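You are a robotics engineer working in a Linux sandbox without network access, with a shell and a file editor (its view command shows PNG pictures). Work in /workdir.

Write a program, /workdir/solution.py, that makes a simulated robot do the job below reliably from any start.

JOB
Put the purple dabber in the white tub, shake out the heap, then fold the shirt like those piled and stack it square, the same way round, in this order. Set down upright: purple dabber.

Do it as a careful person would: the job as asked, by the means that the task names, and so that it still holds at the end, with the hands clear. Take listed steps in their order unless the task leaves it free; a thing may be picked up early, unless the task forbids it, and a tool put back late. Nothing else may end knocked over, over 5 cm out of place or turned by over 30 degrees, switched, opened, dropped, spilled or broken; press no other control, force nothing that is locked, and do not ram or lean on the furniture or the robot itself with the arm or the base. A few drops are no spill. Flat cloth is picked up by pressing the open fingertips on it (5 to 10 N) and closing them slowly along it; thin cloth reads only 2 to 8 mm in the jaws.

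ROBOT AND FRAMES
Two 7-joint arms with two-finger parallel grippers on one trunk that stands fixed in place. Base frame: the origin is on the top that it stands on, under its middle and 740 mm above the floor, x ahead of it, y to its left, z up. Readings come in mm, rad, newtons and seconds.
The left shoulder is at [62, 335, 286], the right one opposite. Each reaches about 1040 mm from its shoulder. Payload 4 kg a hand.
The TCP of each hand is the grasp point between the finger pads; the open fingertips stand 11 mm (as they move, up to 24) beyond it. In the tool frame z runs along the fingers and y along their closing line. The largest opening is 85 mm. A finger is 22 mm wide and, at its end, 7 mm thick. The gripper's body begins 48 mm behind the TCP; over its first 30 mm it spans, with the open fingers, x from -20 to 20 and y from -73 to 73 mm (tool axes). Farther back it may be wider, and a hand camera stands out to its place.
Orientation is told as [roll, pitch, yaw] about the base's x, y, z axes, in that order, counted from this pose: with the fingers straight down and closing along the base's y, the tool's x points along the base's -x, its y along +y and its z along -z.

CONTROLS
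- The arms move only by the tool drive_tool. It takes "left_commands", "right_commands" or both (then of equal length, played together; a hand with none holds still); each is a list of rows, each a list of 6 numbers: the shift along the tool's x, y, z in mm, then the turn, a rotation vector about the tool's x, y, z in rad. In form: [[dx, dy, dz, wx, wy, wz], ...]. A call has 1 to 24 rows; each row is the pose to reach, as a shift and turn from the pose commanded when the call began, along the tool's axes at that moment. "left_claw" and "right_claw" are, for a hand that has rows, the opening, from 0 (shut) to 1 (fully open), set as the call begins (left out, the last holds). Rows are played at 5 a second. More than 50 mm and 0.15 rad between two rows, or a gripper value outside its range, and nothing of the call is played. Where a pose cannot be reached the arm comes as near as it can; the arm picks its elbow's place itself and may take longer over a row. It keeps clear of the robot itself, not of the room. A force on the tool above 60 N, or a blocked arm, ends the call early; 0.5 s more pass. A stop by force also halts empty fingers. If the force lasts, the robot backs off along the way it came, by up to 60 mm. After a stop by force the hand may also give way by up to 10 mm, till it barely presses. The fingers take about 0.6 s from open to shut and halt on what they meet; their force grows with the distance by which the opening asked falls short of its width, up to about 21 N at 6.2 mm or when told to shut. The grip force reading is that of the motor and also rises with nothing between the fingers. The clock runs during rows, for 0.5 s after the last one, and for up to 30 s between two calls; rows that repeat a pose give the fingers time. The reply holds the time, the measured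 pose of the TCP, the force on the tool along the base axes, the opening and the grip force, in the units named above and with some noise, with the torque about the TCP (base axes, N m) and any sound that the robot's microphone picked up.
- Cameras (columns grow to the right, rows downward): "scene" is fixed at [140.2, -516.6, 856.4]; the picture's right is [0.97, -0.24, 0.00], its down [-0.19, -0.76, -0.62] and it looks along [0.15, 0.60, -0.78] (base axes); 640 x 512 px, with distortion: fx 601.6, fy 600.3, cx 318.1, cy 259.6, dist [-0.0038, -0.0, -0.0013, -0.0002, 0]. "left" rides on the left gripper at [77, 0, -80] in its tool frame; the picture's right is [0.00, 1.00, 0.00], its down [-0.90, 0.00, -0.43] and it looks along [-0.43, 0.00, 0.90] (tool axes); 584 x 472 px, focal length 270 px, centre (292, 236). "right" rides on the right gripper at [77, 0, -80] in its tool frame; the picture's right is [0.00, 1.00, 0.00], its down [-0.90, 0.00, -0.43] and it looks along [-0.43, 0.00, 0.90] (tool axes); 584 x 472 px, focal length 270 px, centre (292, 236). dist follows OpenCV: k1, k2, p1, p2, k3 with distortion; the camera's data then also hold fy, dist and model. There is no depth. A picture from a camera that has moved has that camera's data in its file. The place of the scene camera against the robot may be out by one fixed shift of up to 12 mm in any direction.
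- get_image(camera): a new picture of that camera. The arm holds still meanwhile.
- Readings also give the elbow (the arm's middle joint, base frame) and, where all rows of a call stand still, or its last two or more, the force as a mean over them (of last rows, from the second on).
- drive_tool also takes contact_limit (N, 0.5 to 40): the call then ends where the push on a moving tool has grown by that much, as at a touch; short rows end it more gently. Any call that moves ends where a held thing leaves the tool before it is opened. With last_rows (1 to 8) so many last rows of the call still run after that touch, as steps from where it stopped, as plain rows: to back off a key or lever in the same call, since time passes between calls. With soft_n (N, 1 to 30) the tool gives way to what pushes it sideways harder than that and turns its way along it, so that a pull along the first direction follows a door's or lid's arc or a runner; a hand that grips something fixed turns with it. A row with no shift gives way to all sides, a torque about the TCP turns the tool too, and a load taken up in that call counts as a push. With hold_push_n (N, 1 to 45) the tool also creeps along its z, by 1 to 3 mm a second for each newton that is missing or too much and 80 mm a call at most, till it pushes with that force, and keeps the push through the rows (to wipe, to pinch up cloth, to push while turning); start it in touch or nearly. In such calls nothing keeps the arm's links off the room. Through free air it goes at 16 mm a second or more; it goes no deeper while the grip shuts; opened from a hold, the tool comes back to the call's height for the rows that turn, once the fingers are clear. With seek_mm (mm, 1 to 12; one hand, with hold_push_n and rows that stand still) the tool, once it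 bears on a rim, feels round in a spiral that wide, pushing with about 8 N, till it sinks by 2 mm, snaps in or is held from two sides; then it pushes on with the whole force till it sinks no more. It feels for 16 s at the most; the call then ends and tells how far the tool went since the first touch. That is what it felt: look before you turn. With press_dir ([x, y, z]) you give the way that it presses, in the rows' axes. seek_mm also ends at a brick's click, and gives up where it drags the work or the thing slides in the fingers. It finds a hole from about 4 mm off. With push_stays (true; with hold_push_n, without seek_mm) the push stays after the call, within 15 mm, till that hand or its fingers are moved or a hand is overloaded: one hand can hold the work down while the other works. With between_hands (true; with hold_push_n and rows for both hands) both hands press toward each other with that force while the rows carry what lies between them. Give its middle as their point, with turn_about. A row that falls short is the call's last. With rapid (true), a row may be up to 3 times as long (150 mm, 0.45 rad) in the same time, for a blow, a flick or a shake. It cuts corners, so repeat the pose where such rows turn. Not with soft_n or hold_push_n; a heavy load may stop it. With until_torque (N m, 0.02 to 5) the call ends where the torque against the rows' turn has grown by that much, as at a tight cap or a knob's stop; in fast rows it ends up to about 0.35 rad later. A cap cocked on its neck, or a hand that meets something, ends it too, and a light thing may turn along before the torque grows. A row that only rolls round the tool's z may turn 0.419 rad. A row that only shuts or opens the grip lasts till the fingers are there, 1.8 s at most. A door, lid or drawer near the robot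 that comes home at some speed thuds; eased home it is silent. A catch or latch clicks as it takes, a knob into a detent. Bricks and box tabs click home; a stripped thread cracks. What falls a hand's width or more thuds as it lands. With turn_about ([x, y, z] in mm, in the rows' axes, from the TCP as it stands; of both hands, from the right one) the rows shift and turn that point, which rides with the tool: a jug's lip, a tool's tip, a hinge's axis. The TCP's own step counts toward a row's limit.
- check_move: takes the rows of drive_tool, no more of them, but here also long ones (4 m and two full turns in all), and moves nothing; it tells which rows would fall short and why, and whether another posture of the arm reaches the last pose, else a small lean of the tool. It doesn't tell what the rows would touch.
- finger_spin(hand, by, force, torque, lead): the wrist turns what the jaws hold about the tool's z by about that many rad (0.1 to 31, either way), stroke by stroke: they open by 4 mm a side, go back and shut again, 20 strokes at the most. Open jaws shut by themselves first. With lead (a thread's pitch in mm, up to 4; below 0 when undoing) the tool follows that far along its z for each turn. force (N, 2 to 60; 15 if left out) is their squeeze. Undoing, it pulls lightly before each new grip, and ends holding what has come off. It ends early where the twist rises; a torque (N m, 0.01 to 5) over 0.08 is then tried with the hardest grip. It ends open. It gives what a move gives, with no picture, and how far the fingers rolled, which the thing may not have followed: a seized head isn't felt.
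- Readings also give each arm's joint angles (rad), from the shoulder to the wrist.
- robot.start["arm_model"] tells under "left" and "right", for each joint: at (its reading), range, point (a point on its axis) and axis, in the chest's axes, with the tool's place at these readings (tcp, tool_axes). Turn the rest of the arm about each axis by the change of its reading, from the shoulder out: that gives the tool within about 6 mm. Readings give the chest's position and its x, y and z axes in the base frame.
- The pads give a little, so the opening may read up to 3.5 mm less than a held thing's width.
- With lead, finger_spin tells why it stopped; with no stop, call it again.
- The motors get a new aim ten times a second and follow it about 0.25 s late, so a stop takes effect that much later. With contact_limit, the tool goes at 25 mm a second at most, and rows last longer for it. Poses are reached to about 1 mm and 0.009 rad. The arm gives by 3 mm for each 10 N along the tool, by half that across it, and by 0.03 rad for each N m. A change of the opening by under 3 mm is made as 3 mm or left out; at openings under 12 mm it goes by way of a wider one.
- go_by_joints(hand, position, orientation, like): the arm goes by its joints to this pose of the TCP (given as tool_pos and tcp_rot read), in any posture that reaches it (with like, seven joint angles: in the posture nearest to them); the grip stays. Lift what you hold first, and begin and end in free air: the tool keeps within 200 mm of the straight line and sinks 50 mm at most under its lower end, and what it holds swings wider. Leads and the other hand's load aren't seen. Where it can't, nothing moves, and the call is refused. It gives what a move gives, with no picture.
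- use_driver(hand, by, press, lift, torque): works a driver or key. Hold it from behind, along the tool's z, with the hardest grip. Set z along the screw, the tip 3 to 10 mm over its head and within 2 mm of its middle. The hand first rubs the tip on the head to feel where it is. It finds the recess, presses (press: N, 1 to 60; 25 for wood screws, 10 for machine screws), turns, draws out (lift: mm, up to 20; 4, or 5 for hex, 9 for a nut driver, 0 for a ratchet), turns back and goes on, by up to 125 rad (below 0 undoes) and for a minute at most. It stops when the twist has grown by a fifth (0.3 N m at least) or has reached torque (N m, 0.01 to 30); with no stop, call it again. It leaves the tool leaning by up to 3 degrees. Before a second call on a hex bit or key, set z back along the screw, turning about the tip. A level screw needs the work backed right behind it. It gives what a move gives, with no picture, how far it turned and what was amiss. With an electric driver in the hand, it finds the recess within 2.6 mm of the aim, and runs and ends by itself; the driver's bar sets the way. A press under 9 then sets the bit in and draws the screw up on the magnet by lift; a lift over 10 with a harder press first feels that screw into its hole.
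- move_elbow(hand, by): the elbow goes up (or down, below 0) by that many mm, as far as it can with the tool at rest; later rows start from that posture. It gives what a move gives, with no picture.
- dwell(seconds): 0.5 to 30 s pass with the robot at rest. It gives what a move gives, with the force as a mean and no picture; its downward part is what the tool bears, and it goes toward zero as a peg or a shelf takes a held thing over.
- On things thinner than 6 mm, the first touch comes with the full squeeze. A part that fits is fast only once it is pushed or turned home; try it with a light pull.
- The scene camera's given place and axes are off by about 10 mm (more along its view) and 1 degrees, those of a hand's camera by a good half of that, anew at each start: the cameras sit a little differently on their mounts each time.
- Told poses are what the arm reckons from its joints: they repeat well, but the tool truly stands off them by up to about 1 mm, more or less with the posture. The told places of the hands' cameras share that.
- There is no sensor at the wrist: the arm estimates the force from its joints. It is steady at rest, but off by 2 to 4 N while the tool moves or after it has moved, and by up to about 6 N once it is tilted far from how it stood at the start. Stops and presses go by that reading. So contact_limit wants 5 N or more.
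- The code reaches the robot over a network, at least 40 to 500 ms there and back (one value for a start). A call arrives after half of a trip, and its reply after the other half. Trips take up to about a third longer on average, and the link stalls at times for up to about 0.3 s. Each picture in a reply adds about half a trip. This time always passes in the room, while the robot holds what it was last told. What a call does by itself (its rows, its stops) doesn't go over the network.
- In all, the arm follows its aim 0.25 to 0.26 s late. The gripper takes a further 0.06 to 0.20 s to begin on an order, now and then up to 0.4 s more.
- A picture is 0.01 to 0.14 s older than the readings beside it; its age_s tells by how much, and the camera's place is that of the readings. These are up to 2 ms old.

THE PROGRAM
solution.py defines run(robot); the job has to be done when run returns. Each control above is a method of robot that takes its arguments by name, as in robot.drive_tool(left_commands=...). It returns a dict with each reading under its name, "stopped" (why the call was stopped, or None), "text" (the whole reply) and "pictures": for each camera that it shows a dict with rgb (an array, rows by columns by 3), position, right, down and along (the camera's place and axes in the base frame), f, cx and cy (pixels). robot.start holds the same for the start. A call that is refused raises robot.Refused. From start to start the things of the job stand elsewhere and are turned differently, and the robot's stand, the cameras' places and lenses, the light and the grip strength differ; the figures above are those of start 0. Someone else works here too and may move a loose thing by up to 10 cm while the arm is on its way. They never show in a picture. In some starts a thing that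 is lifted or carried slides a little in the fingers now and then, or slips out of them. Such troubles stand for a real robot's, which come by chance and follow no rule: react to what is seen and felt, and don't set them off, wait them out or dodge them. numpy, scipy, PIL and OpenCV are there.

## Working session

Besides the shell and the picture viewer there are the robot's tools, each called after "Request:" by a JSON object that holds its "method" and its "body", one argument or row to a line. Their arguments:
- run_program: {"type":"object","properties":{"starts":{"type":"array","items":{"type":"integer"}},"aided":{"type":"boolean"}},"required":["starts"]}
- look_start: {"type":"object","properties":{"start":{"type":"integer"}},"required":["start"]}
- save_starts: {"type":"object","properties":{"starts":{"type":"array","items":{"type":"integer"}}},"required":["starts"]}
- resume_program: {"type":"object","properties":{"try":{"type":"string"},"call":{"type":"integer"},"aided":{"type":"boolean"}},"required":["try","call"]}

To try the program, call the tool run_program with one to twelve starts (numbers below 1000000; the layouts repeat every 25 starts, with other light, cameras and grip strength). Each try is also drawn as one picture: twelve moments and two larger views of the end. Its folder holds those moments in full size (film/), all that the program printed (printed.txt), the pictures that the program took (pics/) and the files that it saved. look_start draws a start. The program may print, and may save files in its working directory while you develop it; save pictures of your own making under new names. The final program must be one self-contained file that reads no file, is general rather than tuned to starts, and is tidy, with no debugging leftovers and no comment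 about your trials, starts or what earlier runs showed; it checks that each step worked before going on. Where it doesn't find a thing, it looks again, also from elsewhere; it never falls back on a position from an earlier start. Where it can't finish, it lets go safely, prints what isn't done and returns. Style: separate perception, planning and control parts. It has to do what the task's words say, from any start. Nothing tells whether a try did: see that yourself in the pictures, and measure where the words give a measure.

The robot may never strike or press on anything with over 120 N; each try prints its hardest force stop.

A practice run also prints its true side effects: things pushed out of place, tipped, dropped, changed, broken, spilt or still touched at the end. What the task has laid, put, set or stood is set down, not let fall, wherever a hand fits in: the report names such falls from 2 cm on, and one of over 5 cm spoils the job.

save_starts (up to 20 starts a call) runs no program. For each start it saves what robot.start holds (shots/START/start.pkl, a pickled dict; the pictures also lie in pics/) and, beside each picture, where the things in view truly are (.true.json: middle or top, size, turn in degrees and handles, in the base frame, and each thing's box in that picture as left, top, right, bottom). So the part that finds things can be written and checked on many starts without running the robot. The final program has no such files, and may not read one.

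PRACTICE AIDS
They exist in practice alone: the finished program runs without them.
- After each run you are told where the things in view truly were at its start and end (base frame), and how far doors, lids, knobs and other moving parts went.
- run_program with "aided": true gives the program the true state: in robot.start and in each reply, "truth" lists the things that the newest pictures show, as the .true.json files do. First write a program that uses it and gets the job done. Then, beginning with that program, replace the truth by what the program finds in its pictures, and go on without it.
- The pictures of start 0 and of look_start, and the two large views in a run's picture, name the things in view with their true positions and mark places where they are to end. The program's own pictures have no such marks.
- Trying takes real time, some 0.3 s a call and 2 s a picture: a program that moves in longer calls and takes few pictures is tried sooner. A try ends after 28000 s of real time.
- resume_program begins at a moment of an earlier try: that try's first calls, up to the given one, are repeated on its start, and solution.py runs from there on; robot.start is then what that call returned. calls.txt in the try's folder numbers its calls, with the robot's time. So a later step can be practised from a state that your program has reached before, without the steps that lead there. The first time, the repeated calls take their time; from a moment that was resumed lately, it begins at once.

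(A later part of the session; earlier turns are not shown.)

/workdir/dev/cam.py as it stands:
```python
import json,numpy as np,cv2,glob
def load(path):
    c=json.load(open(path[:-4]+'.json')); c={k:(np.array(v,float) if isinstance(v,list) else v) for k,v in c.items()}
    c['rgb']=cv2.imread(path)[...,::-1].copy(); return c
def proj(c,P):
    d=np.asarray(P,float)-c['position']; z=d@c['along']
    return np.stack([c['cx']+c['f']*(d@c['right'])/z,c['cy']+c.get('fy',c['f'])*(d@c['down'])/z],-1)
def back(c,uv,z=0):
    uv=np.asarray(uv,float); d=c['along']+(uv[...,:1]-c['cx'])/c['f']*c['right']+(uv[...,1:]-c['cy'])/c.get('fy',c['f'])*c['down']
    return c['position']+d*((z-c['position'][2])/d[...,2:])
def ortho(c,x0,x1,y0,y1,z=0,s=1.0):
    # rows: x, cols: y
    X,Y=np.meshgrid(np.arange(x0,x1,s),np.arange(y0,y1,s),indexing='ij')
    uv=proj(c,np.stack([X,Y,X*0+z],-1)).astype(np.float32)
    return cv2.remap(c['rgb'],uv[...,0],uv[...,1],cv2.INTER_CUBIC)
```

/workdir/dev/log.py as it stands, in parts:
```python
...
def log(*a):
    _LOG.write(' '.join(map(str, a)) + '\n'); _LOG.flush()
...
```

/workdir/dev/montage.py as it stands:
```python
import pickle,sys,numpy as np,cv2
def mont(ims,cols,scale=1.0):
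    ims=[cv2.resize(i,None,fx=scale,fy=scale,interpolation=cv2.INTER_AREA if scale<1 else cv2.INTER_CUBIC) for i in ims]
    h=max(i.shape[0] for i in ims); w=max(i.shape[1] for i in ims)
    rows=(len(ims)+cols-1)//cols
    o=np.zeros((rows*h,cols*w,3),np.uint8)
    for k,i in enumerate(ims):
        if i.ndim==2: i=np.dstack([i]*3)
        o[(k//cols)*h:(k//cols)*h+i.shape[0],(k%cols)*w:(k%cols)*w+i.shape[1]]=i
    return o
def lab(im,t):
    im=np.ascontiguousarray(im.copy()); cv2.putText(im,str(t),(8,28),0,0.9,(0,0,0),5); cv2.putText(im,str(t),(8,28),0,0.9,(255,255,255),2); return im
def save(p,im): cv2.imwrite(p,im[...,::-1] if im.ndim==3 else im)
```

```bash
cd /workdir; for s in 0 7 14; do echo "=== $s"; grep -v '^ *File\|^    \|^Traceback\|^$\|^During' runs/026_start$s/log.txt | tail -n 16 | cut -c1-420; done; echo; grep -h -o "out of reach.*" runs/026_start*/log.txt | sed 's/[0-9.]\+/N/g' | sort | uniq -c
```

```text
=== 0
#43 raise_elbows<travel<pinch<hang_by_hem t=111.7 (720s cpu 8) L(176 129 113) w36.4 F(-1 1 2) e25 R(289 -105 111) w36.0 F(-1 2 0) e51  
#44 pinch<hang_by_hem<shake_out t=114.4 (746s cpu 9) L(177 128 27) w28.4 F(1 -0 9) e1 R(291 -104 25) w34.9 F(-3 3 13) e43  
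#45 set_jaws<pinch<hang_by_hem t=116.5 (770s cpu 9) L(177 127 27) w2.8 F(0 -2 11) e1 R(292 -103 26) w4.3 F(-2 2 13) e45  
#46 carry<stretch_and_shake<hang_by_hem t=120.8 (807s cpu 9) L(338 198 524) w2.8 F(-1 1 -1) e8 R(426 -51 524) w4.3 F(-2 1 1) e39  
#47 carry<stretch_and_shake<hang_by_hem t=125.1 (839s cpu 9) L(463 -98 541) w2.8 F(0 2 -1) e9 R(208 -152 542) w4.1 F(-2 2 0) e78  
#48 carry<stretch_and_shake<hang_by_hem t=126.2 (848s cpu 9) L(469 -96 542) w2.8 F(-1 1 0) e8 R(203 -152 543) w4.1 F(-1 0 2) e83  
#49 raise_elbows<stretch_and_shake<hang_by_hem<shake_out t=127.1 (856s cpu 9) L(469 -96 542) w2.8 F(-1 0 0) e8 R(203 -152 543) w4.1 F(-1 0 2) e83  
#50 stretch_and_shake<hang_by_hem<shake_out t=129.3 (872s cpu 9) L(468 -96 543) w2.8 F(-3 0 -1) e10 R(203 -152 543) w4.1 F(0 2 0) e79  
#51 carry<hang_by_hem<shake_out t=134.3 (923s cpu 9) L(406 292 46) w2.8 F(0 0 0) e117 R(146 244 45) w4.1 F(-0 0 1) e60  
#52 set_jaws<let_go<hang_by_hem t=135.6 (937s cpu 9) L(406 292 46) w42.0 F(1 -0 -0) e117 R(146 244 45) w42.0 F(1 1 0) e60  
#53 let_go<hang_by_hem<shake_out t=136.8 (944s cpu 9) L(407 292 117) w42.0 F(0 0 1) e88 R(146 244 108) w42.0 F(-2 0 2) e53  ['right hand out of reach, approached as far as the arm can: row 2 (row 2: the arm would meet the other arm; short by 7.0 mm and 0.0 rad)']
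trouble an arm fell short of its pose
#54 set_jaws<let_go<put_down t=137.7 (945s cpu 9) L(406 292 116) w41.6 F(1 0 1) e88 R(146 244 108) w42.0 F(-2 -0 2) e53  
#55 let_go<put_down<shake_out t=138.5 (947s cpu 9) L(406 292 152) w41.6 F(-0 -1 1) e74 R(146 244 108) w42.0 F(-2 -0 2) e53  ['right hand out of reach, approached as far as the arm can: row 1 (row 1: the arm would meet the other arm; short by 35.0 mm and 0.0 rad)']
<run_path>.Interrupted: an arm fell short of its pose
<run_path>.Interrupted: an arm fell short of its pose
=== 7
#30 pinch<hang_by_corners<shake_out t=82.5 (175s cpu 4) L(98 -99 23) w42.5 F(0 -1 7) e53 R(196 -251 26) w42.8 F(0 -3 8) e42  
#31 set_jaws<pinch<hang_by_corners t=88.5 (383s cpu 5) L(97 -101 25) w7.2 F(-2 -1 10) e52 R(196 -252 27) w5.0 F(3 -2 15) e42  
#32 carry<stretch_and_shake<hang_by_corners t=94.4 (554s cpu 5) L(90 -108 503) w3.6 F(-2 -1 -1) e28 R(468 -112 504) w4.3 F(-1 -1 -1) e40  
#33 carry<stretch_and_shake<hang_by_corners t=96.8 (597s cpu 5) L(53 -108 503) w3.6 F(3 0 -1) e29 R(504 -113 504) w4.3 F(-5 -1 -1) e40  
#34 stretch_and_shake<hang_by_corners<shake_out t=99.5 (674s cpu 5) L(53 -108 503) w3.6 F(3 -0 -0) e30 R(504 -112 503) w4.3 F(-3 -1 -3) e40  
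#35 carry<hang_by_corners<shake_out t=104.2 (792s cpu 5) L(135 150 78) w3.6 F(0 -1 -0) e29 R(429 158 79) w4.3 F(-0 -2 -1) e64  
#36 set_jaws<let_go<hang_by_corners t=106.4 (815s cpu 5) L(134 151 78) w42.5 F(1 -1 -1) e29 R(429 159 78) w42.5 F(0 -0 0) e64  
#37 let_go<hang_by_corners<shake_out t=107.9 (829s cpu 5) L(134 152 145) w42.5 F(2 -1 -0) e19 R(430 159 149) w42.5 F(-1 0 0) e57  
#38 travel<look<locate t=109.5 (836s cpu 5) L(134 151 150) w85.3 F(2 -1 -1) e17 R(430 159 164) w85.0 F(-0 -1 -1) e54  ['left hand out of reach, approached as far as the arm can: row 1 (row 1: the arm would meet the other arm; short by 10.0 mm and 0.0 rad)']
#39 travel<look<locate t=110.7 (838s cpu 5) L(134 152 155) w85.3 F(1 -1 -0) e17 R(430 159 163) w85.0 F(-0 -1 -1) e54  ['left hand out of reach, approached as far as the arm can: row 1 (row 1: the arm would meet the other arm; short by 8.0 mm and 0.0 rad)']
#40 travel<look<locate t=111.8 (839s cpu 5) L(134 152 155) w85.3 F(1 -1 -0) e17 R(430 159 163) w85.0 F(-0 -1 -1) e54  ['left hand out of reach, approached as far as the arm can: row 1 (row 1: the arm would meet the other arm; short by 8.0 mm and 0.0 rad)']
trouble an arm fell short of its pose
#41 set_jaws<let_go<put_down t=112.9 (840s cpu 5) L(134 152 155) w85.3 F(1 -1 -0) e17 R(430 159 163) w85.0 F(-0 -1 -1) e54  
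#42 let_go<put_down<shake_out t=114.0 (842s cpu 5) L(134 152 160) w85.3 F(2 -1 -0) e16 R(430 159 184) w85.0 F(-0 -1 -1) e51  ['left hand out of reach, approached as far as the arm can: row 1 (row 1: the arm would meet the other arm; short by 18.0 mm and 0.0 rad)']
<run_path>.Interrupted: an arm fell short of its pose
<run_path>.Interrupted: an arm fell short of its pose
=== 14
  plan_corner_hang 2.0s -> Hang(cost=(4.768819170182132), hold=Hold(side=1, turns=([-180., -224.])), station=([[ 32., -87., 0., -54., 4., -5.], [ 147., -237., 0., -95., 4., 28.]]), way=[([ 89., -162., 0., 38., 189., 0.]), ([ 89., -162., 130., 38., 209., 0.]), ([ 150., -141., 460., 38., 300., 0.]), ([ 270., -100., 480., 90., 380., 0.])], place=Frame(origin=([ 270., -120.]), heading=(90.0)))
#27 travel<pinch<hang_by_corners t=67.3 (118s cpu 5) L(64 -97 201) w42.6 F(-0 0 2) e66 R(249 -357 186) w42.6 F(0 -1 2) e5  
#28 travel<pinch<hang_by_corners t=69.3 (123s cpu 5) L(33 -89 111) w42.6 F(0 1 3) e66 R(148 -227 114) w42.2 F(2 -1 3) e30  
#29 pinch<hang_by_corners<shake_out t=70.9 (148s cpu 5) L(33 -90 24) w42.9 F(-1 1 7) e51 R(148 -228 26) w42.9 F(1 -1 10) e14  
#30 set_jaws<pinch<hang_by_corners t=76.4 (355s cpu 5) L(35 -89 25) w5.7 F(4 3 10) e51 R(150 -227 27) w6.5 F(4 -1 12) e15  
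#31 carry<stretch_and_shake<hang_by_corners t=81.2 (499s cpu 6) L(80 -98 504) w3.4 F(0 2 1) e23 R(457 -103 504) w6.1 F(-1 -2 0) e37  
#32 carry<stretch_and_shake<hang_by_corners t=83.3 (536s cpu 6) L(43 -98 503) w3.4 F(2 1 2) e26 R(493 -104 504) w6.1 F(-3 0 1) e42  
#33 stretch_and_shake<hang_by_corners<shake_out t=85.7 (592s cpu 6) L(43 -98 503) w3.4 F(2 2 2) e27 R(493 -104 504) w6.1 F(-3 0 0) e39  
#34 carry<hang_by_corners<shake_out t=90.0 (712s cpu 6) L(125 161 78) w3.4 F(-1 0 4) e2 R(420 169 80) w5.7 F(0 -1 2) e65  
#35 set_jaws<let_go<hang_by_corners t=91.2 (731s cpu 6) L(124 161 78) w42.6 F(-1 -0 3) e2 R(419 169 81) w41.4 F(2 -0 2) e65  
#36 let_go<hang_by_corners<shake_out t=92.3 (744s cpu 6) L(125 160 124) w42.6 F(-0 0 4) e1 R(419 168 151) w41.4 F(0 -1 0) e59  ['left hand out of reach, approached as far as the arm can: row 2 (row 2: the arm would meet the other arm; short by 25.0 mm and 0.0 rad)']
trouble an arm fell short of its pose
#37 set_jaws<let_go<put_down t=93.1 (750s cpu 6) L(125 160 124) w42.6 F(0 -0 4) e1 R(419 168 151) w41.4 F(0 -1 0) e58  
#38 let_go<put_down<shake_out t=93.9 (751s cpu 6) L(125 160 151) w42.6 F(-0 -0 3) e0 R(419 169 176) w41.4 F(1 -0 1) e54  ['left hand out of reach, approached as far as the arm can: row 1 (row 1: the arm would meet the other arm; short by 7.0 mm and 0.0 rad)']
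<run_path>.Interrupted: an arm fell short of its pose
<run_path>.Interrupted: an arm fell short of its pose

      3 out of reach, approached as far as the arm can: row N (row N: joint N at its end (N is at the shoulder); short by N mm and N rad)']
      1 out of reach, approached as far as the arm can: row N (row N: joint N, N at its end (N is at the shoulder); short by N mm and N rad)']
     13 out of reach, approached as far as the arm can: row N (row N: the arm would meet the other arm; short by N mm and N rad)']
      3 out of reach, approached as far as the arm can: row N']
```

```bash
cd /workdir/dev; cat row.py; for s in 2 3 4 5 10; do ls ../runs/026_start$s/pics/*.png | wc -l; done; python3 row.py 026 0.55 7 2 3 4 5 10
```

```text
import sys,glob,os,re
from montage import *
# row.py run scale first_index starts... : one row of hand pictures for each start
run,sc,first=sys.argv[1],float(sys.argv[2]),int(sys.argv[3]); rows=[]
for s in sys.argv[4:]:
    fs=[f for f in sorted(glob.glob(f'/workdir/runs/{run}_start{s}/pics/*.png')) if int(os.path.basename(f).split('_')[0])>=first]
    rows.append([lab(cv2.imread(f)[:300,100:484,::-1],s+':'+os.path.basename(f)[:-4]) for f in fs])
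n=max(map(len,rows)); ims=[]
for r in rows: ims+=r+[np.zeros_like(r[0])]*(n-len(r))
save('/workdir/viz/s.png',mont(ims,n,sc))
18
18
18
18
18
```

View /workdir/viz/s.png

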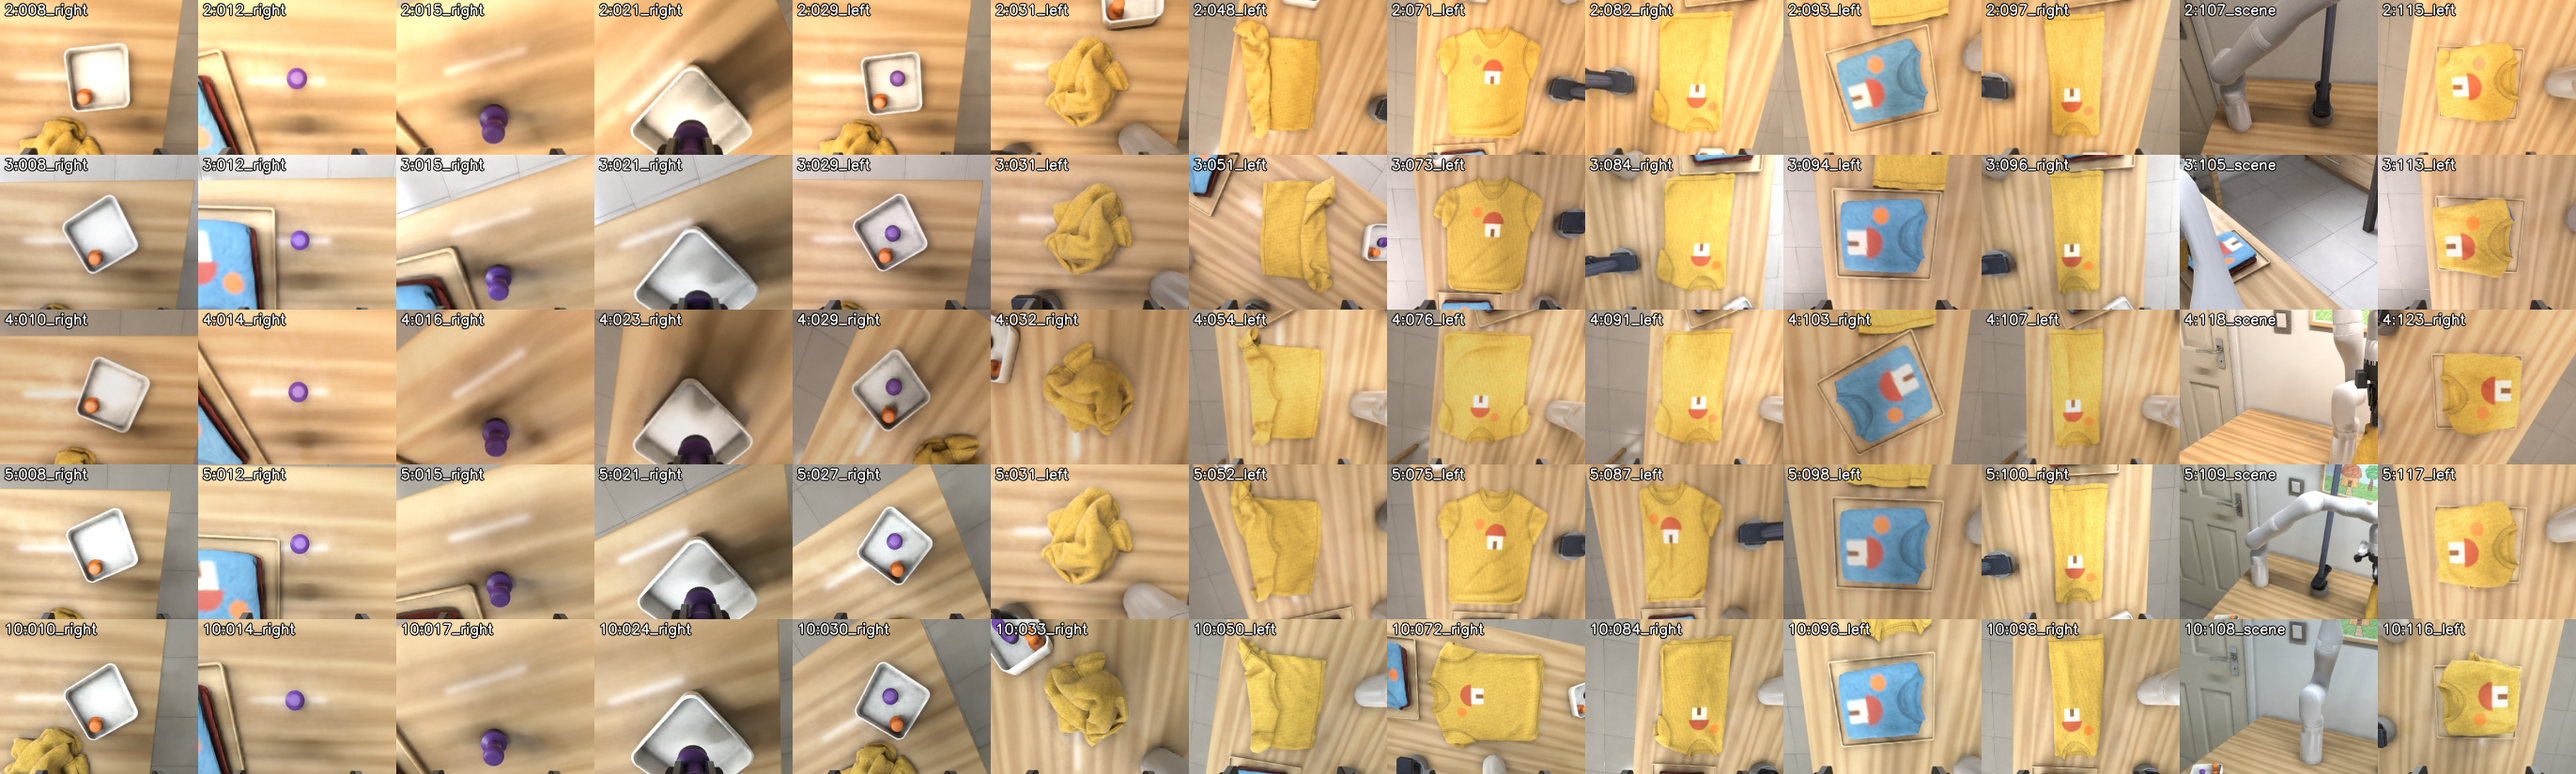

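```bash
cd /workdir/dev; for s in 2 3 4 5 10; do echo "== $s"; grep -A2 '^frame' ../runs/026_start$s/log.txt | grep -v '^--' | cut -c1-250 | sed 's/np.float64//; s/array//'; grep 'find_pile' ../runs/026_start$s/log.txt | tail -1 | cut -c1-200;  grep 'truth' ../runs/026_start$s/log.txt | tail -1 | cut -c1-600; done; cat top.py; cat show.py
```

```text
== 2
frame Frame(origin=([253., 252.]), heading=(-83.52807025083568)) area 134535 cut False roof [292. -15.]
   sides [-124. -155. -157. -160. -161. -160. -160. -156. -159. -176. -182. -182. -185. -125.  -60.] [154. 157. 159. 159. 159. 161. 158. 158. 173. 185. 200. 193. 176. 105. -45.]
   ends [ 3.  2.  3.  2.  1.  0. -1. -1. -0. -1. -2. -3. -4.] [413. 417. 429. 430. 421. 417. 417. 416. 416. 417. 417. 410. 403.]
frame Frame(origin=([272., 266.]), heading=(-85.06310789533985)) area 106212 cut False roof [302. -13.]
   sides [-140. -153. -156. -157. -155. -156. -155. -155. -158. -178. -181. -192. -190. -140.  -66.] [95. 94. 92. 92. 91. 88. 88. 89. 90. 90. 90. 91. 94. 89. 60.]
   ends [ 4.  5.  3.  3.  1.  0. -0. -0. -1. -3. -5. -5. -7.] [419. 425. 431. 437. 426. 422. 421. 420. 422. 427. 429. 422. 416.]
frame Frame(origin=([254., 261.]), heading=(-84.7370305775593)) area 79296 cut False roof [301. -15.]
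   sides [-95. -98. -98. -96. -96. -96. -95. -91. -91. -91. -92. -92. -92. -94. -54.] [98. 99. 97. 96. 96. 95. 96. 95. 92. 91. 92. 91. 92. 93. 55.]
   ends [-2. -2. -1. -0.  0.  0.  0.  0.  0. -1. -1. -5. -7.] [412. 416. 424. 427. 420. 419. 417. 419. 421. 428. 426. 420. 411.]
frame Frame(origin=([432., 441.]), heading=195.26666164398193) area 48263 cut False roof [102.  -4.]
   sides [ -96.  -98. -102. -106. -113. -107. -107.  -86.] [ 95.  94. 102. 106. 113. 115. 115.  84.]
   ends [ -2.  -5.  -8.  -8.  -9.  -9. -10. -10.  -9.  -8.  -6.  -3.   0.] [217. 223. 227. 232. 238. 230. 226. 224. 224. 225. 228. 224. 215.]
  find_pile 0.0s -> Block(frame=Frame(origin=([322., 412.]), heading=15.266661643981934), size=(226.2064666748047, 187.63912963867188), top=46.0, cut=False)
   truth {'centre': [336, 412, 57], 'corners': [[455, 344, 55], [409, 529, 66], [199, 481, 50], [267, 270, 44]], 'top_z': 82, 'own_corners': [[288, 331, 56], [259, 499, 47], [265, 404, 53], [291, 389, 51]], 'lies_open': 0.35, 'neck': [216, 364, 47]}
== 3
frame Frame(origin=([310., 274.]), heading=(266.48175094894145)) area 135200 cut False roof [295. -16.]
   sides [-120. -156. -155. -156. -161. -157. -156. -156. -159. -176. -182. -191. -188. -135.  -68.] [147. 158. 156. 156. 158. 157. 157. 157. 160. 189. 205. 194. 170. 103.  50.]
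   ends [ 4.  3.  2.  1.  2.  1. -0. -1. -2. -3. -1. -0. -1.] [419. 425. 430. 434. 426. 421. 420. 420. 422. 429. 421. 413. 405.]
frame Frame(origin=([344., 271.]), heading=(265.1969253171274)) area 106437 cut False roof [299. -14.]
   sides [-131. -154. -155. -156. -158. -159. -157. -158. -157. -180. -186. -192. -189. -140.  -62.] [92. 90. 90. 91. 90. 89. 88. 89. 86. 89. 90. 93. 96. 94. 61.]
   ends [ 5.  3.  3.  2.  1.  0. -0. -0. -3. -6. -4. -6. -4.] [420. 423. 432. 434. 427. 424. 422. 421. 423. 427. 431. 423. 416.]
frame Frame(origin=([330., 272.]), heading=(265.5440432027566)) area 72570 cut False roof [300. -24.]
   sides [-92. -87. -86. -86. -86. -85. -86. -86. -86. -84. -84. -83. -83. -82. -72.] [90. 89. 88. 87. 86. 85. 84. 84. 83. 84. 84. 85. 86. 84. 54.]
   ends [ 1. -0.  1. -0.  1.  1.  2. -1. -5. -5. -5. -5. -2.] [ 30. 427. 434. 430. 422. 420. 420. 422. 425. 432. 426. 417.  76.]
frame Frame(origin=([500., 396.]), heading=179.9682388305664) area 42275 cut False roof [ 83. -28.]
   sides [ -94.  -99. -103. -107. -113. -121. -119.] [ 78.  81.  85.  88.  98. 100.  98.]
   ends [ -8.  -9.  -8.  -7.  -8.  -9. -11. -13. -13. -14. -14. -10. 102.] [205. 211. 219. 211. 207. 205. 204. 206. 211. 213. 203. 198. 191.]
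  find_pile 0.0s -> Block(frame=Frame(origin=([386., 396.]), heading=-0.03176116943359375), size=(227.74330139160156, 188.99856567382812), top=46.0, cut=False)
   truth {'centre': [406, 405, 58], 'corners': [[508, 316, 67], [506, 484, 66], [310, 522, 49], [310, 297, 59]], 'top_z': 82, 'own_corners': [[327, 343, 49], [321, 481, 55], [329, 382, 52], [363, 412, 51]], 'lies_open': 0.3, 'neck': [292, 406, 47]}
== 4
frame Frame(origin=([390., 103.]), heading=(96.57528224886471)) area 132401 cut False roof [288. -15.]
   sides [-135. -155. -158. -158. -159. -157. -160. -160. -163. -172. -184. -188. -182. -126.] [154. 157. 156. 158. 161. 161. 159. 158. 172. 182. 197. 193. 168.  89.]
   ends [10. 11. 12. 10.  2.  1. -0. -1. -1. -1. -0.  0. -0.] [414. 417. 429. 423. 415. 414. 413. 415. 417. 424. 407. 404. 398.]
frame Frame(origin=([367.,  94.]), heading=(94.37485385370603)) area 106014 cut False roof [296. -11.]
   sides [-143. -151. -155. -157. -157. -157. -160. -158. -158. -173. -183. -191. -187. -138.  -56.] [95. 91. 90. 91. 90. 89. 89. 89. 88. 89. 90. 91. 97. 97. 61.]
   ends [ 5.  4.  5.  3.  1.  0.  0. -2. -3. -5. -7. -7. -8.] [415. 423. 426. 435. 427. 424. 421. 420. 421. 423. 430. 418. 409.]
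frame Frame(origin=([385.,  94.]), heading=(93.75682387057526)) area 79274 cut False roof [301. -13.]
   sides [-92. -95. -95. -96. -95. -95. -94. -92. -93. -92. -93. -92. -89. -88. -64.] [91. 98. 98. 94. 93. 95. 94. 94. 93. 92. 92. 93. 96. 98. 60.]
   ends [ 0.  1.  1. -1. -2.  1.  2.  0. -1. -1.  0. -1. -4.] [419. 423. 431. 436. 426. 422. 420. 420. 422. 425. 430. 415. 412.]
frame Frame(origin=([450., -16.]), heading=207.7105255126953) area 45376 cut False roof [80. -8.]
   sides [ -94.  -97.  -97.  -99. -103. -104. -102.] [101. 106. 113. 119. 127. 123.  99.]
   ends [-0. -8. -7. -8. -8. -7. -8. -8. -8. -8. -8. -6. -4.] [204. 208. 209. 218. 212. 209. 207. 208. 212. 216. 208. 202. 193.]
  find_pile 0.0s -> Block(frame=Frame(origin=([350., -69.]), heading=27.710525512695312), size=(225.39208984375, 188.0829315185547), top=46.0, cut=False)
   truth {'centre': [367, -70, 55], 'corners': [[496, -103, 63], [417, 64, 62], [229, -16, 78], [348, -219, 10]], 'top_z': 86, 'own_corners': [[348, -209, 4], [255, -37, 51], [311, -94, 53], [312, -135, 57]], 'lies_open': 0.34, 'neck': [260, -112, 47]}
== 5
frame Frame(origin=([304., 242.]), heading=(266.0745559196261)) area 133414 cut False roof [291. -18.]
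   sides [-115. -157. -156. -157. -159. -157. -157. -159. -161. -175. -189. -196. -182. -121.] [156. 157. 157. 157. 157. 157. 158. 159. 173. 182. 196. 187. 170.  87.]
   ends [ 4.  3.  2.  2.  2.  1.  0. -1. -2. -3. -2. -3. -4.] [412. 416. 429. 426. 418. 416. 416. 417. 420. 426. 416. 407. 397.]
frame Frame(origin=([326., 244.]), heading=(264.69004030493744)) area 104650 cut False roof [299. -12.]
   sides [-135. -148. -154. -155. -155. -155. -157. -156. -157. -173. -196. -197. -184. -128.  -58.] [ 89.  91.  92.  90.  91.  89.  88.  88.  88.  89.  91.  93.  95.  94. -37.]
   ends [ 4.  4.  3.  3.  3.  2. -0. -0. -2. -6. -4. -5. -8.] [416. 422. 428. 432. 424. 420. 418. 418. 419. 423. 425. 413. 406.]
frame Frame(origin=([313., 237.]), heading=(265.02136708275157)) area 79570 cut False roof [299. -17.]
   sides [-94. -98. -98. -97. -96. -94. -93. -92. -91. -93. -94. -94. -96. -95.  40.] [100.  99.  98.  97.  96.  94.  93.  94.  93.  94.  93.  94.  93.  90.  48.]
   ends [-1.  1. -1.  3.  3.  3.  1. -0. -2. -4. -3. -3. -3.] [423. 424. 427. 426. 420. 417. 417. 420. 423. 430. 421. 416. 405.]
frame Frame(origin=([432., 387.]), heading=178.7003402709961) area 47832 cut False roof [ 91. -19.]
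   sides [-104. -112. -115. -125. -123. -121. -115.  -74.] [ 94.  95.  97. 103. 110. 113. 101.  53.]
   ends [-6. -7. -6. -4. -6. -6. -8. -8. -7. -6. -5. -4.  2.] [213. 218. 227. 225. 219. 215. 213. 213. 216. 223. 214. 206. 198.]
  find_pile 0.0s -> Block(frame=Frame(origin=([319., 389.]), heading=-1.2996597290039062), size=(226.46160888671875, 189.4099578857422), top=46.0, cut=False)
   truth {'centre': [339, 396, 56], 'corners': [[438, 297, 58], [439, 485, 66], [231, 499, 51], [249, 267, 42]], 'top_z': 82, 'own_corners': [[251, 294, 49], [311, 525, 11], [274, 417, 58], [287, 372, 56]], 'lies_open': 0.35, 'neck': [216, 391, 47]}
== 10
frame Frame(origin=([ 355., -466.]), heading=(98.01596182850943)) area 135109 cut False roof [291. -15.]
   sides [-146. -161. -159. -159. -159. -159. -159. -160. -161. -174. -184. -190. -179. -126.  -62.] [149. 157. 158. 161. 162. 158. 159. 158. 161. 175. 198. 192. 177. 110.  49.]
   ends [ 4.  3.  3.  3.  1.  1. -1. -1. -1. -1. -1. -1. -1.] [415. 419. 431. 427. 421. 419. 416. 419. 422. 431. 421. 413. 406.]
frame Frame(origin=([ 330., -471.]), heading=(97.19347567884702)) area 107207 cut False roof [299. -14.]
   sides [-121. -160. -159. -160. -160. -158. -159. -158. -159. -177. -191. -196. -188. -146.  -64.] [89. 90. 89. 90. 91. 90. 90. 91. 91. 90. 91. 89. 89. 89. 66.]
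   ends [ 7.  4.  4.  2.  2.  0. -0. -2. -3. -7. -7. -7. -6.] [420. 425. 430. 439. 431. 428. 425. 423. 425. 427. 433. 422. 409.]
frame Frame(origin=([ 341., -468.]), heading=(96.18915253490223)) area 76750 cut False roof [298. -20.]
   sides [-97. -96. -96. -94. -91. -89. -90. -89. -90. -89. -90. -91. -90. -89. -61.] [88. 89. 91. 93. 93. 93. 92. 92. 91. 89. 90. 88. 86. 82. 55.]
   ends [ -2.   0.   2.   9.   7.   1.   1.  -4.  -7.  -7.  -8. -12.   7.] [419. 425. 431. 428. 423. 418. 419. 419. 421. 424. 426. 420. 361.]
frame Frame(origin=([448., 140.]), heading=185.52032327651978) area 45890 cut False roof [ 88. -19.]
   sides [-100. -104. -116. -119. -131. -112. -108.  -64.] [91. 93. 95. 99. 99. 97. 96. 56.]
   ends [-9. -6. -7. -8. -8. -8. -8. -8. -8. -7. -8. -6.  1.] [207. 214. 220. 229. 221. 216. 214. 212. 214. 220. 217. 212. 208.]
  find_pile 0.0s -> Block(frame=Frame(origin=([334., 129.]), heading=5.520323276519775), size=(228.64747619628906, 192.18150329589844), top=46.0, cut=False)
   truth {'centre': [348, 144, 55], 'corners': [[452, 51, 60], [437, 241, 60], [242, 248, 22], [253, 27, 64]], 'top_z': 77, 'own_corners': [[271, 94, 56], [302, 271, 11], [253, 151, 47], [300, 136, 51]], 'lies_open': 0.34, 'neck': [230, 118, 47]}
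import sys,glob
from cam import *; from montage import *; from t3 import grid
# top.py cols scale x0 x1 y0 y1 z run:name ...
cols=int(sys.argv[1]); s=float(sys.argv[2]); x0,x1,y0,y1,z=map(int,sys.argv[3:8]); ims=[]
for a in sys.argv[8:]:
    r,n=a.split(':'); fs=sorted(glob.glob(f'/workdir/runs/{r}*/pics/*_left.png')) if n=='L' else sorted(glob.glob(f'/workdir/runs/{r}*/pics/{n}*.png'))
    f=fs[-1]; ims.append(lab(grid(ortho(load(f),x0,x1,y0,y1,z,s),x0,y0,s),a))
save('/workdir/viz/t.png',mont(ims,cols))
import sys,glob,os
from montage import *
# usage: show.py run cols scale [names...]
run=sorted(glob.glob(f'/workdir/runs/{sys.argv[1]}*'))[-1]; cols=int(sys.argv[2]); sc=float(sys.argv[3])
fs=[]
for n in (sys.argv[4:] or ['']):
    if '-' in n:
        a,b=n.split('-'); fs+=[f for f in sorted(glob.glob(f'{run}/pics/*.png')) if int(a)<=int(os.path.basename(f).split('_')[0])<=int(b)]
    else: fs+=sorted(glob.glob(f'{run}/pics/{n}*.png'))
if not sys.argv[4:]: fs=[f for f in fs if not os.path.basename(f).startswith('000')]
save('/workdir/viz/s.png',mont([lab(cv2.imread(f)[...,::-1],os.path.basename(f)[:-4]) for f in fs],cols,sc))
print(len(fs))
```

```bash
cd /workdir/dev; cat > fin.py <<'E'
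import sys,glob,os,re
from cam import *; from montage import *
# fin.py run starts... : last hand picture, top view about the pile, with the pile's outline
ims=[]
for s in sys.argv[2:]:
    d=f'/workdir/runs/{sys.argv[1]}_start{s}' if '_' not in s else f'/workdir/runs/{s}'
    fs=sorted(glob.glob(d+'/pics/*_left.png')+glob.glob(d+'/pics/*_right.png'))
    l=[x for x in open(d+'/log.txt') if 'find_pile' in x and 'Block' in x][-1]
    m=re.search(r'origin=\(\[ *([-\d.]+), *([-\d.]+)\]\), heading=\(?([-\d.]+)',l); x,y,h=map(float,m.groups())
    sc=0.6; R=190
    im=ortho(load(fs[-1]),int(x)-R,int(x)+R,int(y)-R,int(y)+R,60,sc).copy()
    n=im.shape[0]; M=cv2.getRotationMatrix2D((n/2,n/2),-h,1); im=cv2.warpAffine(im,M,(n,n))
    for g,c in ((0,(0,0,255)),(25,(255,0,0))):
        cv2.rectangle(im,(int(n/2-(94.5+g)/sc),int(n/2-(114.5+g)/sc)),(int(n/2+(94.5+g)/sc),int(n/2+(114.5+g)/sc)),c,1)
    ims.append(lab(im,s))
save('/workdir/viz/t.png',mont(ims,min(len(ims),4),0.75))
E
python3 fin.py 026 2 3 4 5 10; ls ../runs/026_start5 ../runs/026_start5/film
```

```text
../runs/026_start5:
calls.txt
film
film.png
log.txt
pics
printed.txt
raw.txt
solution.py

../runs/026_start5/film:
00_0s.png
01_22s.png
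02_33s.png
03_55s.png
04_68s.png
05_93s.png
06_104s.png
07_124s.png
08_139s.png
09_165s.png
10_185s.png
11_203s.png
```

View /workdir/viz/t.png

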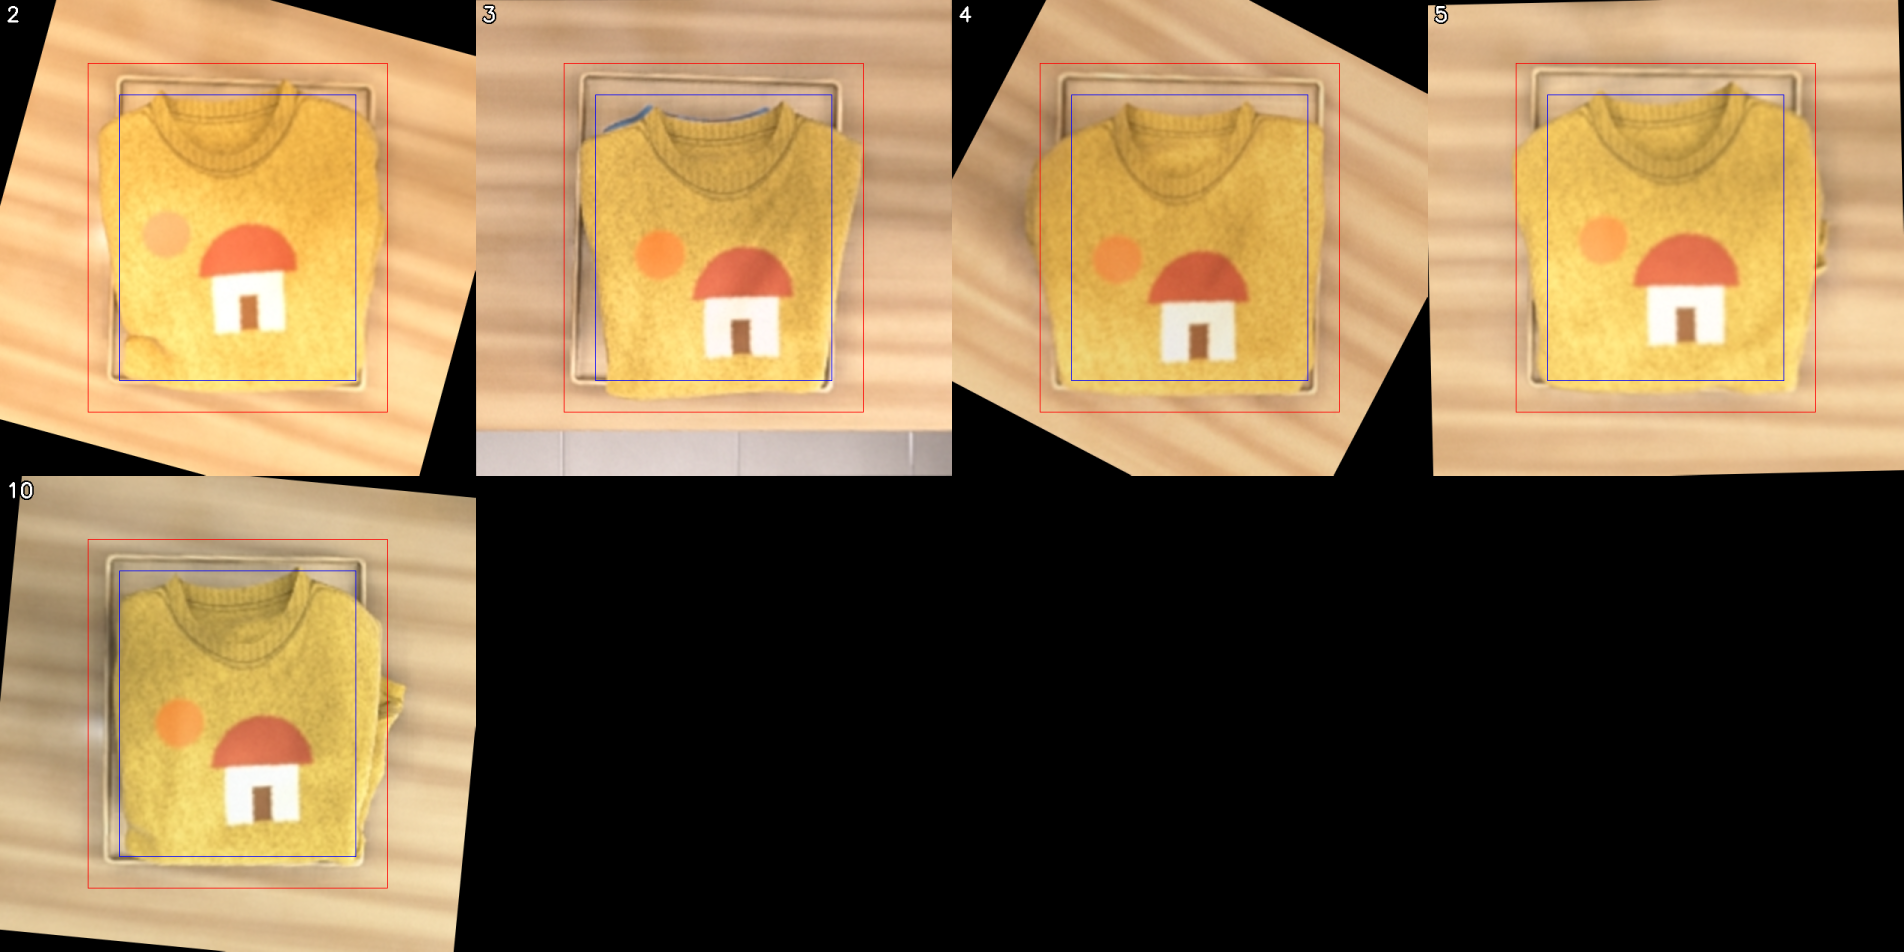

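```bash
cd /workdir; ls runs | tr '\n' ' '; echo; for r in runs/0[012][0-9]_*; do f=$r/solution.py; [ -f $f ] && echo "$r: $(grep -o 'def [a-z_]*fold[a-z_]*\|def stack[a-z_]*\|def flip[a-z_]*' $f | tr '\n' ' ')"; done | awk -F'_start' '!s[$1]++'; for s in 2 3 4 5 10; do grep 'set_jaws<pinch' runs/026_start$s/log.txt | awk '{print $2, $10, $17}' | tr '\n' ';'; echo; done
```

```text
002_start1 004_start0 005_start0 006_start0 006_start25 006_start50 006_start75 007_start0 008_start0 009_start0 010_start0 011_start0 012_start0 013_start0 014_start0 015_start0 016_start0 017_start0 018_start0 019_start0 019_start1 019_start10 019_start11 019_start2 019_start3 019_start4 019_start5 019_start6 019_start7 019_start8 019_start9 020_start13 020_start14 020_start15 020_start16 020_start17 020_start18 020_start19 020_start20 020_start21 020_start22 020_start23 020_start24 021_start3 022_start15 022_start3 022_start5 022_start9 023_start0 024_start0 025_start0 025_start1 025_start10 025_start13 025_start14 025_start2 025_start20 025_start22 025_start3 025_start4 025_start5 025_start7 026_start0 026_start1 026_start10 026_start13 026_start14 026_start2 026_start20 026_start22 026_start3 026_start4 026_start5 026_start7 
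runs/004_start0: 
runs/005_start0: 
runs/006_start0: 
runs/007_start0: 
runs/008_start0: 
runs/009_start0: 
runs/010_start0: 
runs/011_start0: 
runs/012_start0: 
runs/013_start0: 
runs/014_start0: 
runs/015_start0: 
runs/016_start0: 
runs/017_start0: 
runs/018_start0: 
runs/019_start0: 
runs/020_start13: 
runs/021_start3: 
runs/022_start15: 
runs/023_start0: def fold_under 
runs/024_start0: def fold_under 
runs/025_start0: def stack_bars def fold_under_bars def fold_under def fold_sides def stack 
runs/026_start0: def fold_line_pinches def fold_under_bars def stack_bars def fold_under def fold_sides def stack def fold_and_stack 
set_jaws<pinch<hang_by_corners w4.8 27);set_jaws<pinch<hang_by_hem w3.2 26);set_jaws<pinch<fold_under w7.6 26);set_jaws<pinch<fold_under w3.2 27);set_jaws<pinch<stack w4.0 28);
set_jaws<pinch<hang_by_corners w4.7 28);set_jaws<pinch<hang_by_hem w3.6 26);set_jaws<pinch<fold_under w3.6 26);set_jaws<pinch<fold_under w6.5 26);set_jaws<pinch<stack w6.0 28);
set_jaws<pinch<hang_by_corners w2.8 25);set_jaws<pinch<hang_by_hem w2.8 27);set_jaws<pinch<fold_under w3.2 28);set_jaws<pinch<fold_under w3.2 28);set_jaws<pinch<stack w4.4 29);
set_jaws<pinch<hang_by_corners w4.0 26);set_jaws<pinch<hang_by_hem w2.9 26);set_jaws<pinch<fold_under w6.8 26);set_jaws<pinch<fold_under w3.2 27);set_jaws<pinch<stack w4.8 27);
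set_jaws<pinch<hang_by_corners w3.6 24);set_jaws<pinch<hang_by_hem w2.7 27);set_jaws<pinch<fold_under w3.6 27);set_jaws<pinch<fold_under w4.8 27);set_jaws<pinch<stack w3.9 29);
```

```bash
cd /workdir; sed -n '/#7[0-9] /,$p' runs/026_start5/log.txt | grep '^#' | cut -c1-170
```

```text
#70 set_jaws<pinch<fold_under t=158.8 (1276s cpu 11) L(232 219 28) w3.2 F(-3 0 13) e51 R(206 -138 27) w3.2 F(3 1 12) e53  
#71 carry<fold_under<fold_sides t=163.5 (1313s cpu 11) L(220 219 36) w3.2 F(1 -0 1) e30 R(188 -136 36) w2.9 F(2 0 -1) e1  
#72 set_jaws<let_go<fold_under t=164.7 (1320s cpu 11) L(220 219 36) w40.5 F(1 0 0) e30 R(188 -136 36) w40.1 F(1 0 -1) e1  
#73 let_go<fold_under<fold_sides t=165.6 (1326s cpu 11) L(220 218 106) w40.5 F(-0 1 -2) e40 R(188 -136 106) w40.1 F(0 1 -2) e20  
#74 travel<look<locate t=169.2 (1329s cpu 11) L(319 451 314) w85.1 F(-2 1 -0) e1 R(402 6 223) w85.1 F(-1 -2 -0) e20  
#75 picture<look<locate<see_pile get_image {'camera': 'left'}
#76 travel<look<locate t=171.5 (1332s cpu 11) L(401 411 224) w85.1 F(-1 0 -1) e43 R(302 -32 456) w85.1 F(-1 -1 -2) e10  
#77 picture<look<locate<see_shirt get_image {'camera': 'right'}
#78 travel<pinch<stack t=174.7 (1337s cpu 12) L(310 232 194) w38.0 F(-1 2 1) e1 R(339 1 309) w37.6 F(0 1 -0) e15  
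#79 travel<pinch<stack t=177.5 (1340s cpu 12) L(223 51 112) w38.0 F(-1 -1 0) e20 R(374 36 112) w37.6 F(1 -1 1) e9  
#80 pinch<stack<fold_and_stack t=178.6 (1344s cpu 12) L(223 50 26) w38.8 F(-1 2 12) e19 R(374 37 26) w38.0 F(-0 0 8) e7  
#81 set_jaws<pinch<stack t=181.0 (1363s cpu 12) L(223 49 28) w4.8 F(-0 1 15) e18 R(375 38 27) w4.4 F(0 -0 8) e7  
#82 carry<stack<fold_and_stack t=185.2 (1460s cpu 12) L(196 -35 331) w4.8 F(-2 1 -1) e7 R(339 -87 331) w4.0 F(0 -0 -2) e2  
#83 carry<stack<fold_and_stack t=189.9 (1579s cpu 12) L(200 469 332) w4.0 F(-1 1 -1) e487 R(198 314 332) w4.0 F(1 -0 -1) e7  
#84 peek<stack<fold_and_stack<run get_image {'camera': 'scene'}
#85 carry<stack<fold_and_stack t=194.2 (1690s cpu 12) L(442 465 87) w4.0 F(-0 0 -0) e266 R(435 304 88) w3.6 F(-1 1 1) e6  
#86 set_jaws<let_go<stack t=195.3 (1702s cpu 12) L(442 464 87) w47.1 F(0 1 -1) e266 R(435 304 88) w47.7 F(-1 1 0) e6  
#87 let_go<stack<fold_and_stack t=197.0 (1710s cpu 12) L(443 464 156) w47.1 F(-1 0 -1) e228 R(435 305 157) w47.7 F(-1 -1 0) e5  
#88 travel<look<locate t=199.1 (1712s cpu 12) L(370 459 301) w85.1 F(-0 1 -0) e260 R(415 127 200) w85.1 F(0 -0 -0) e5  
#89 raise_elbows<travel<look<locate t=201.7 (1714s cpu 12) L(370 458 301) w85.1 F(-0 1 0) e58 R(415 128 200) w85.1 F(0 -0 -1) e6  
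#90 travel<look<locate t=203.3 (1717s cpu 12) L(323 454 394) w85.1 F(-1 0 1) e17 R(402 10 224) w85.1 F(1 2 -2) e11  
#91 picture<look<locate<see_shirt get_image {'camera': 'left'}
```

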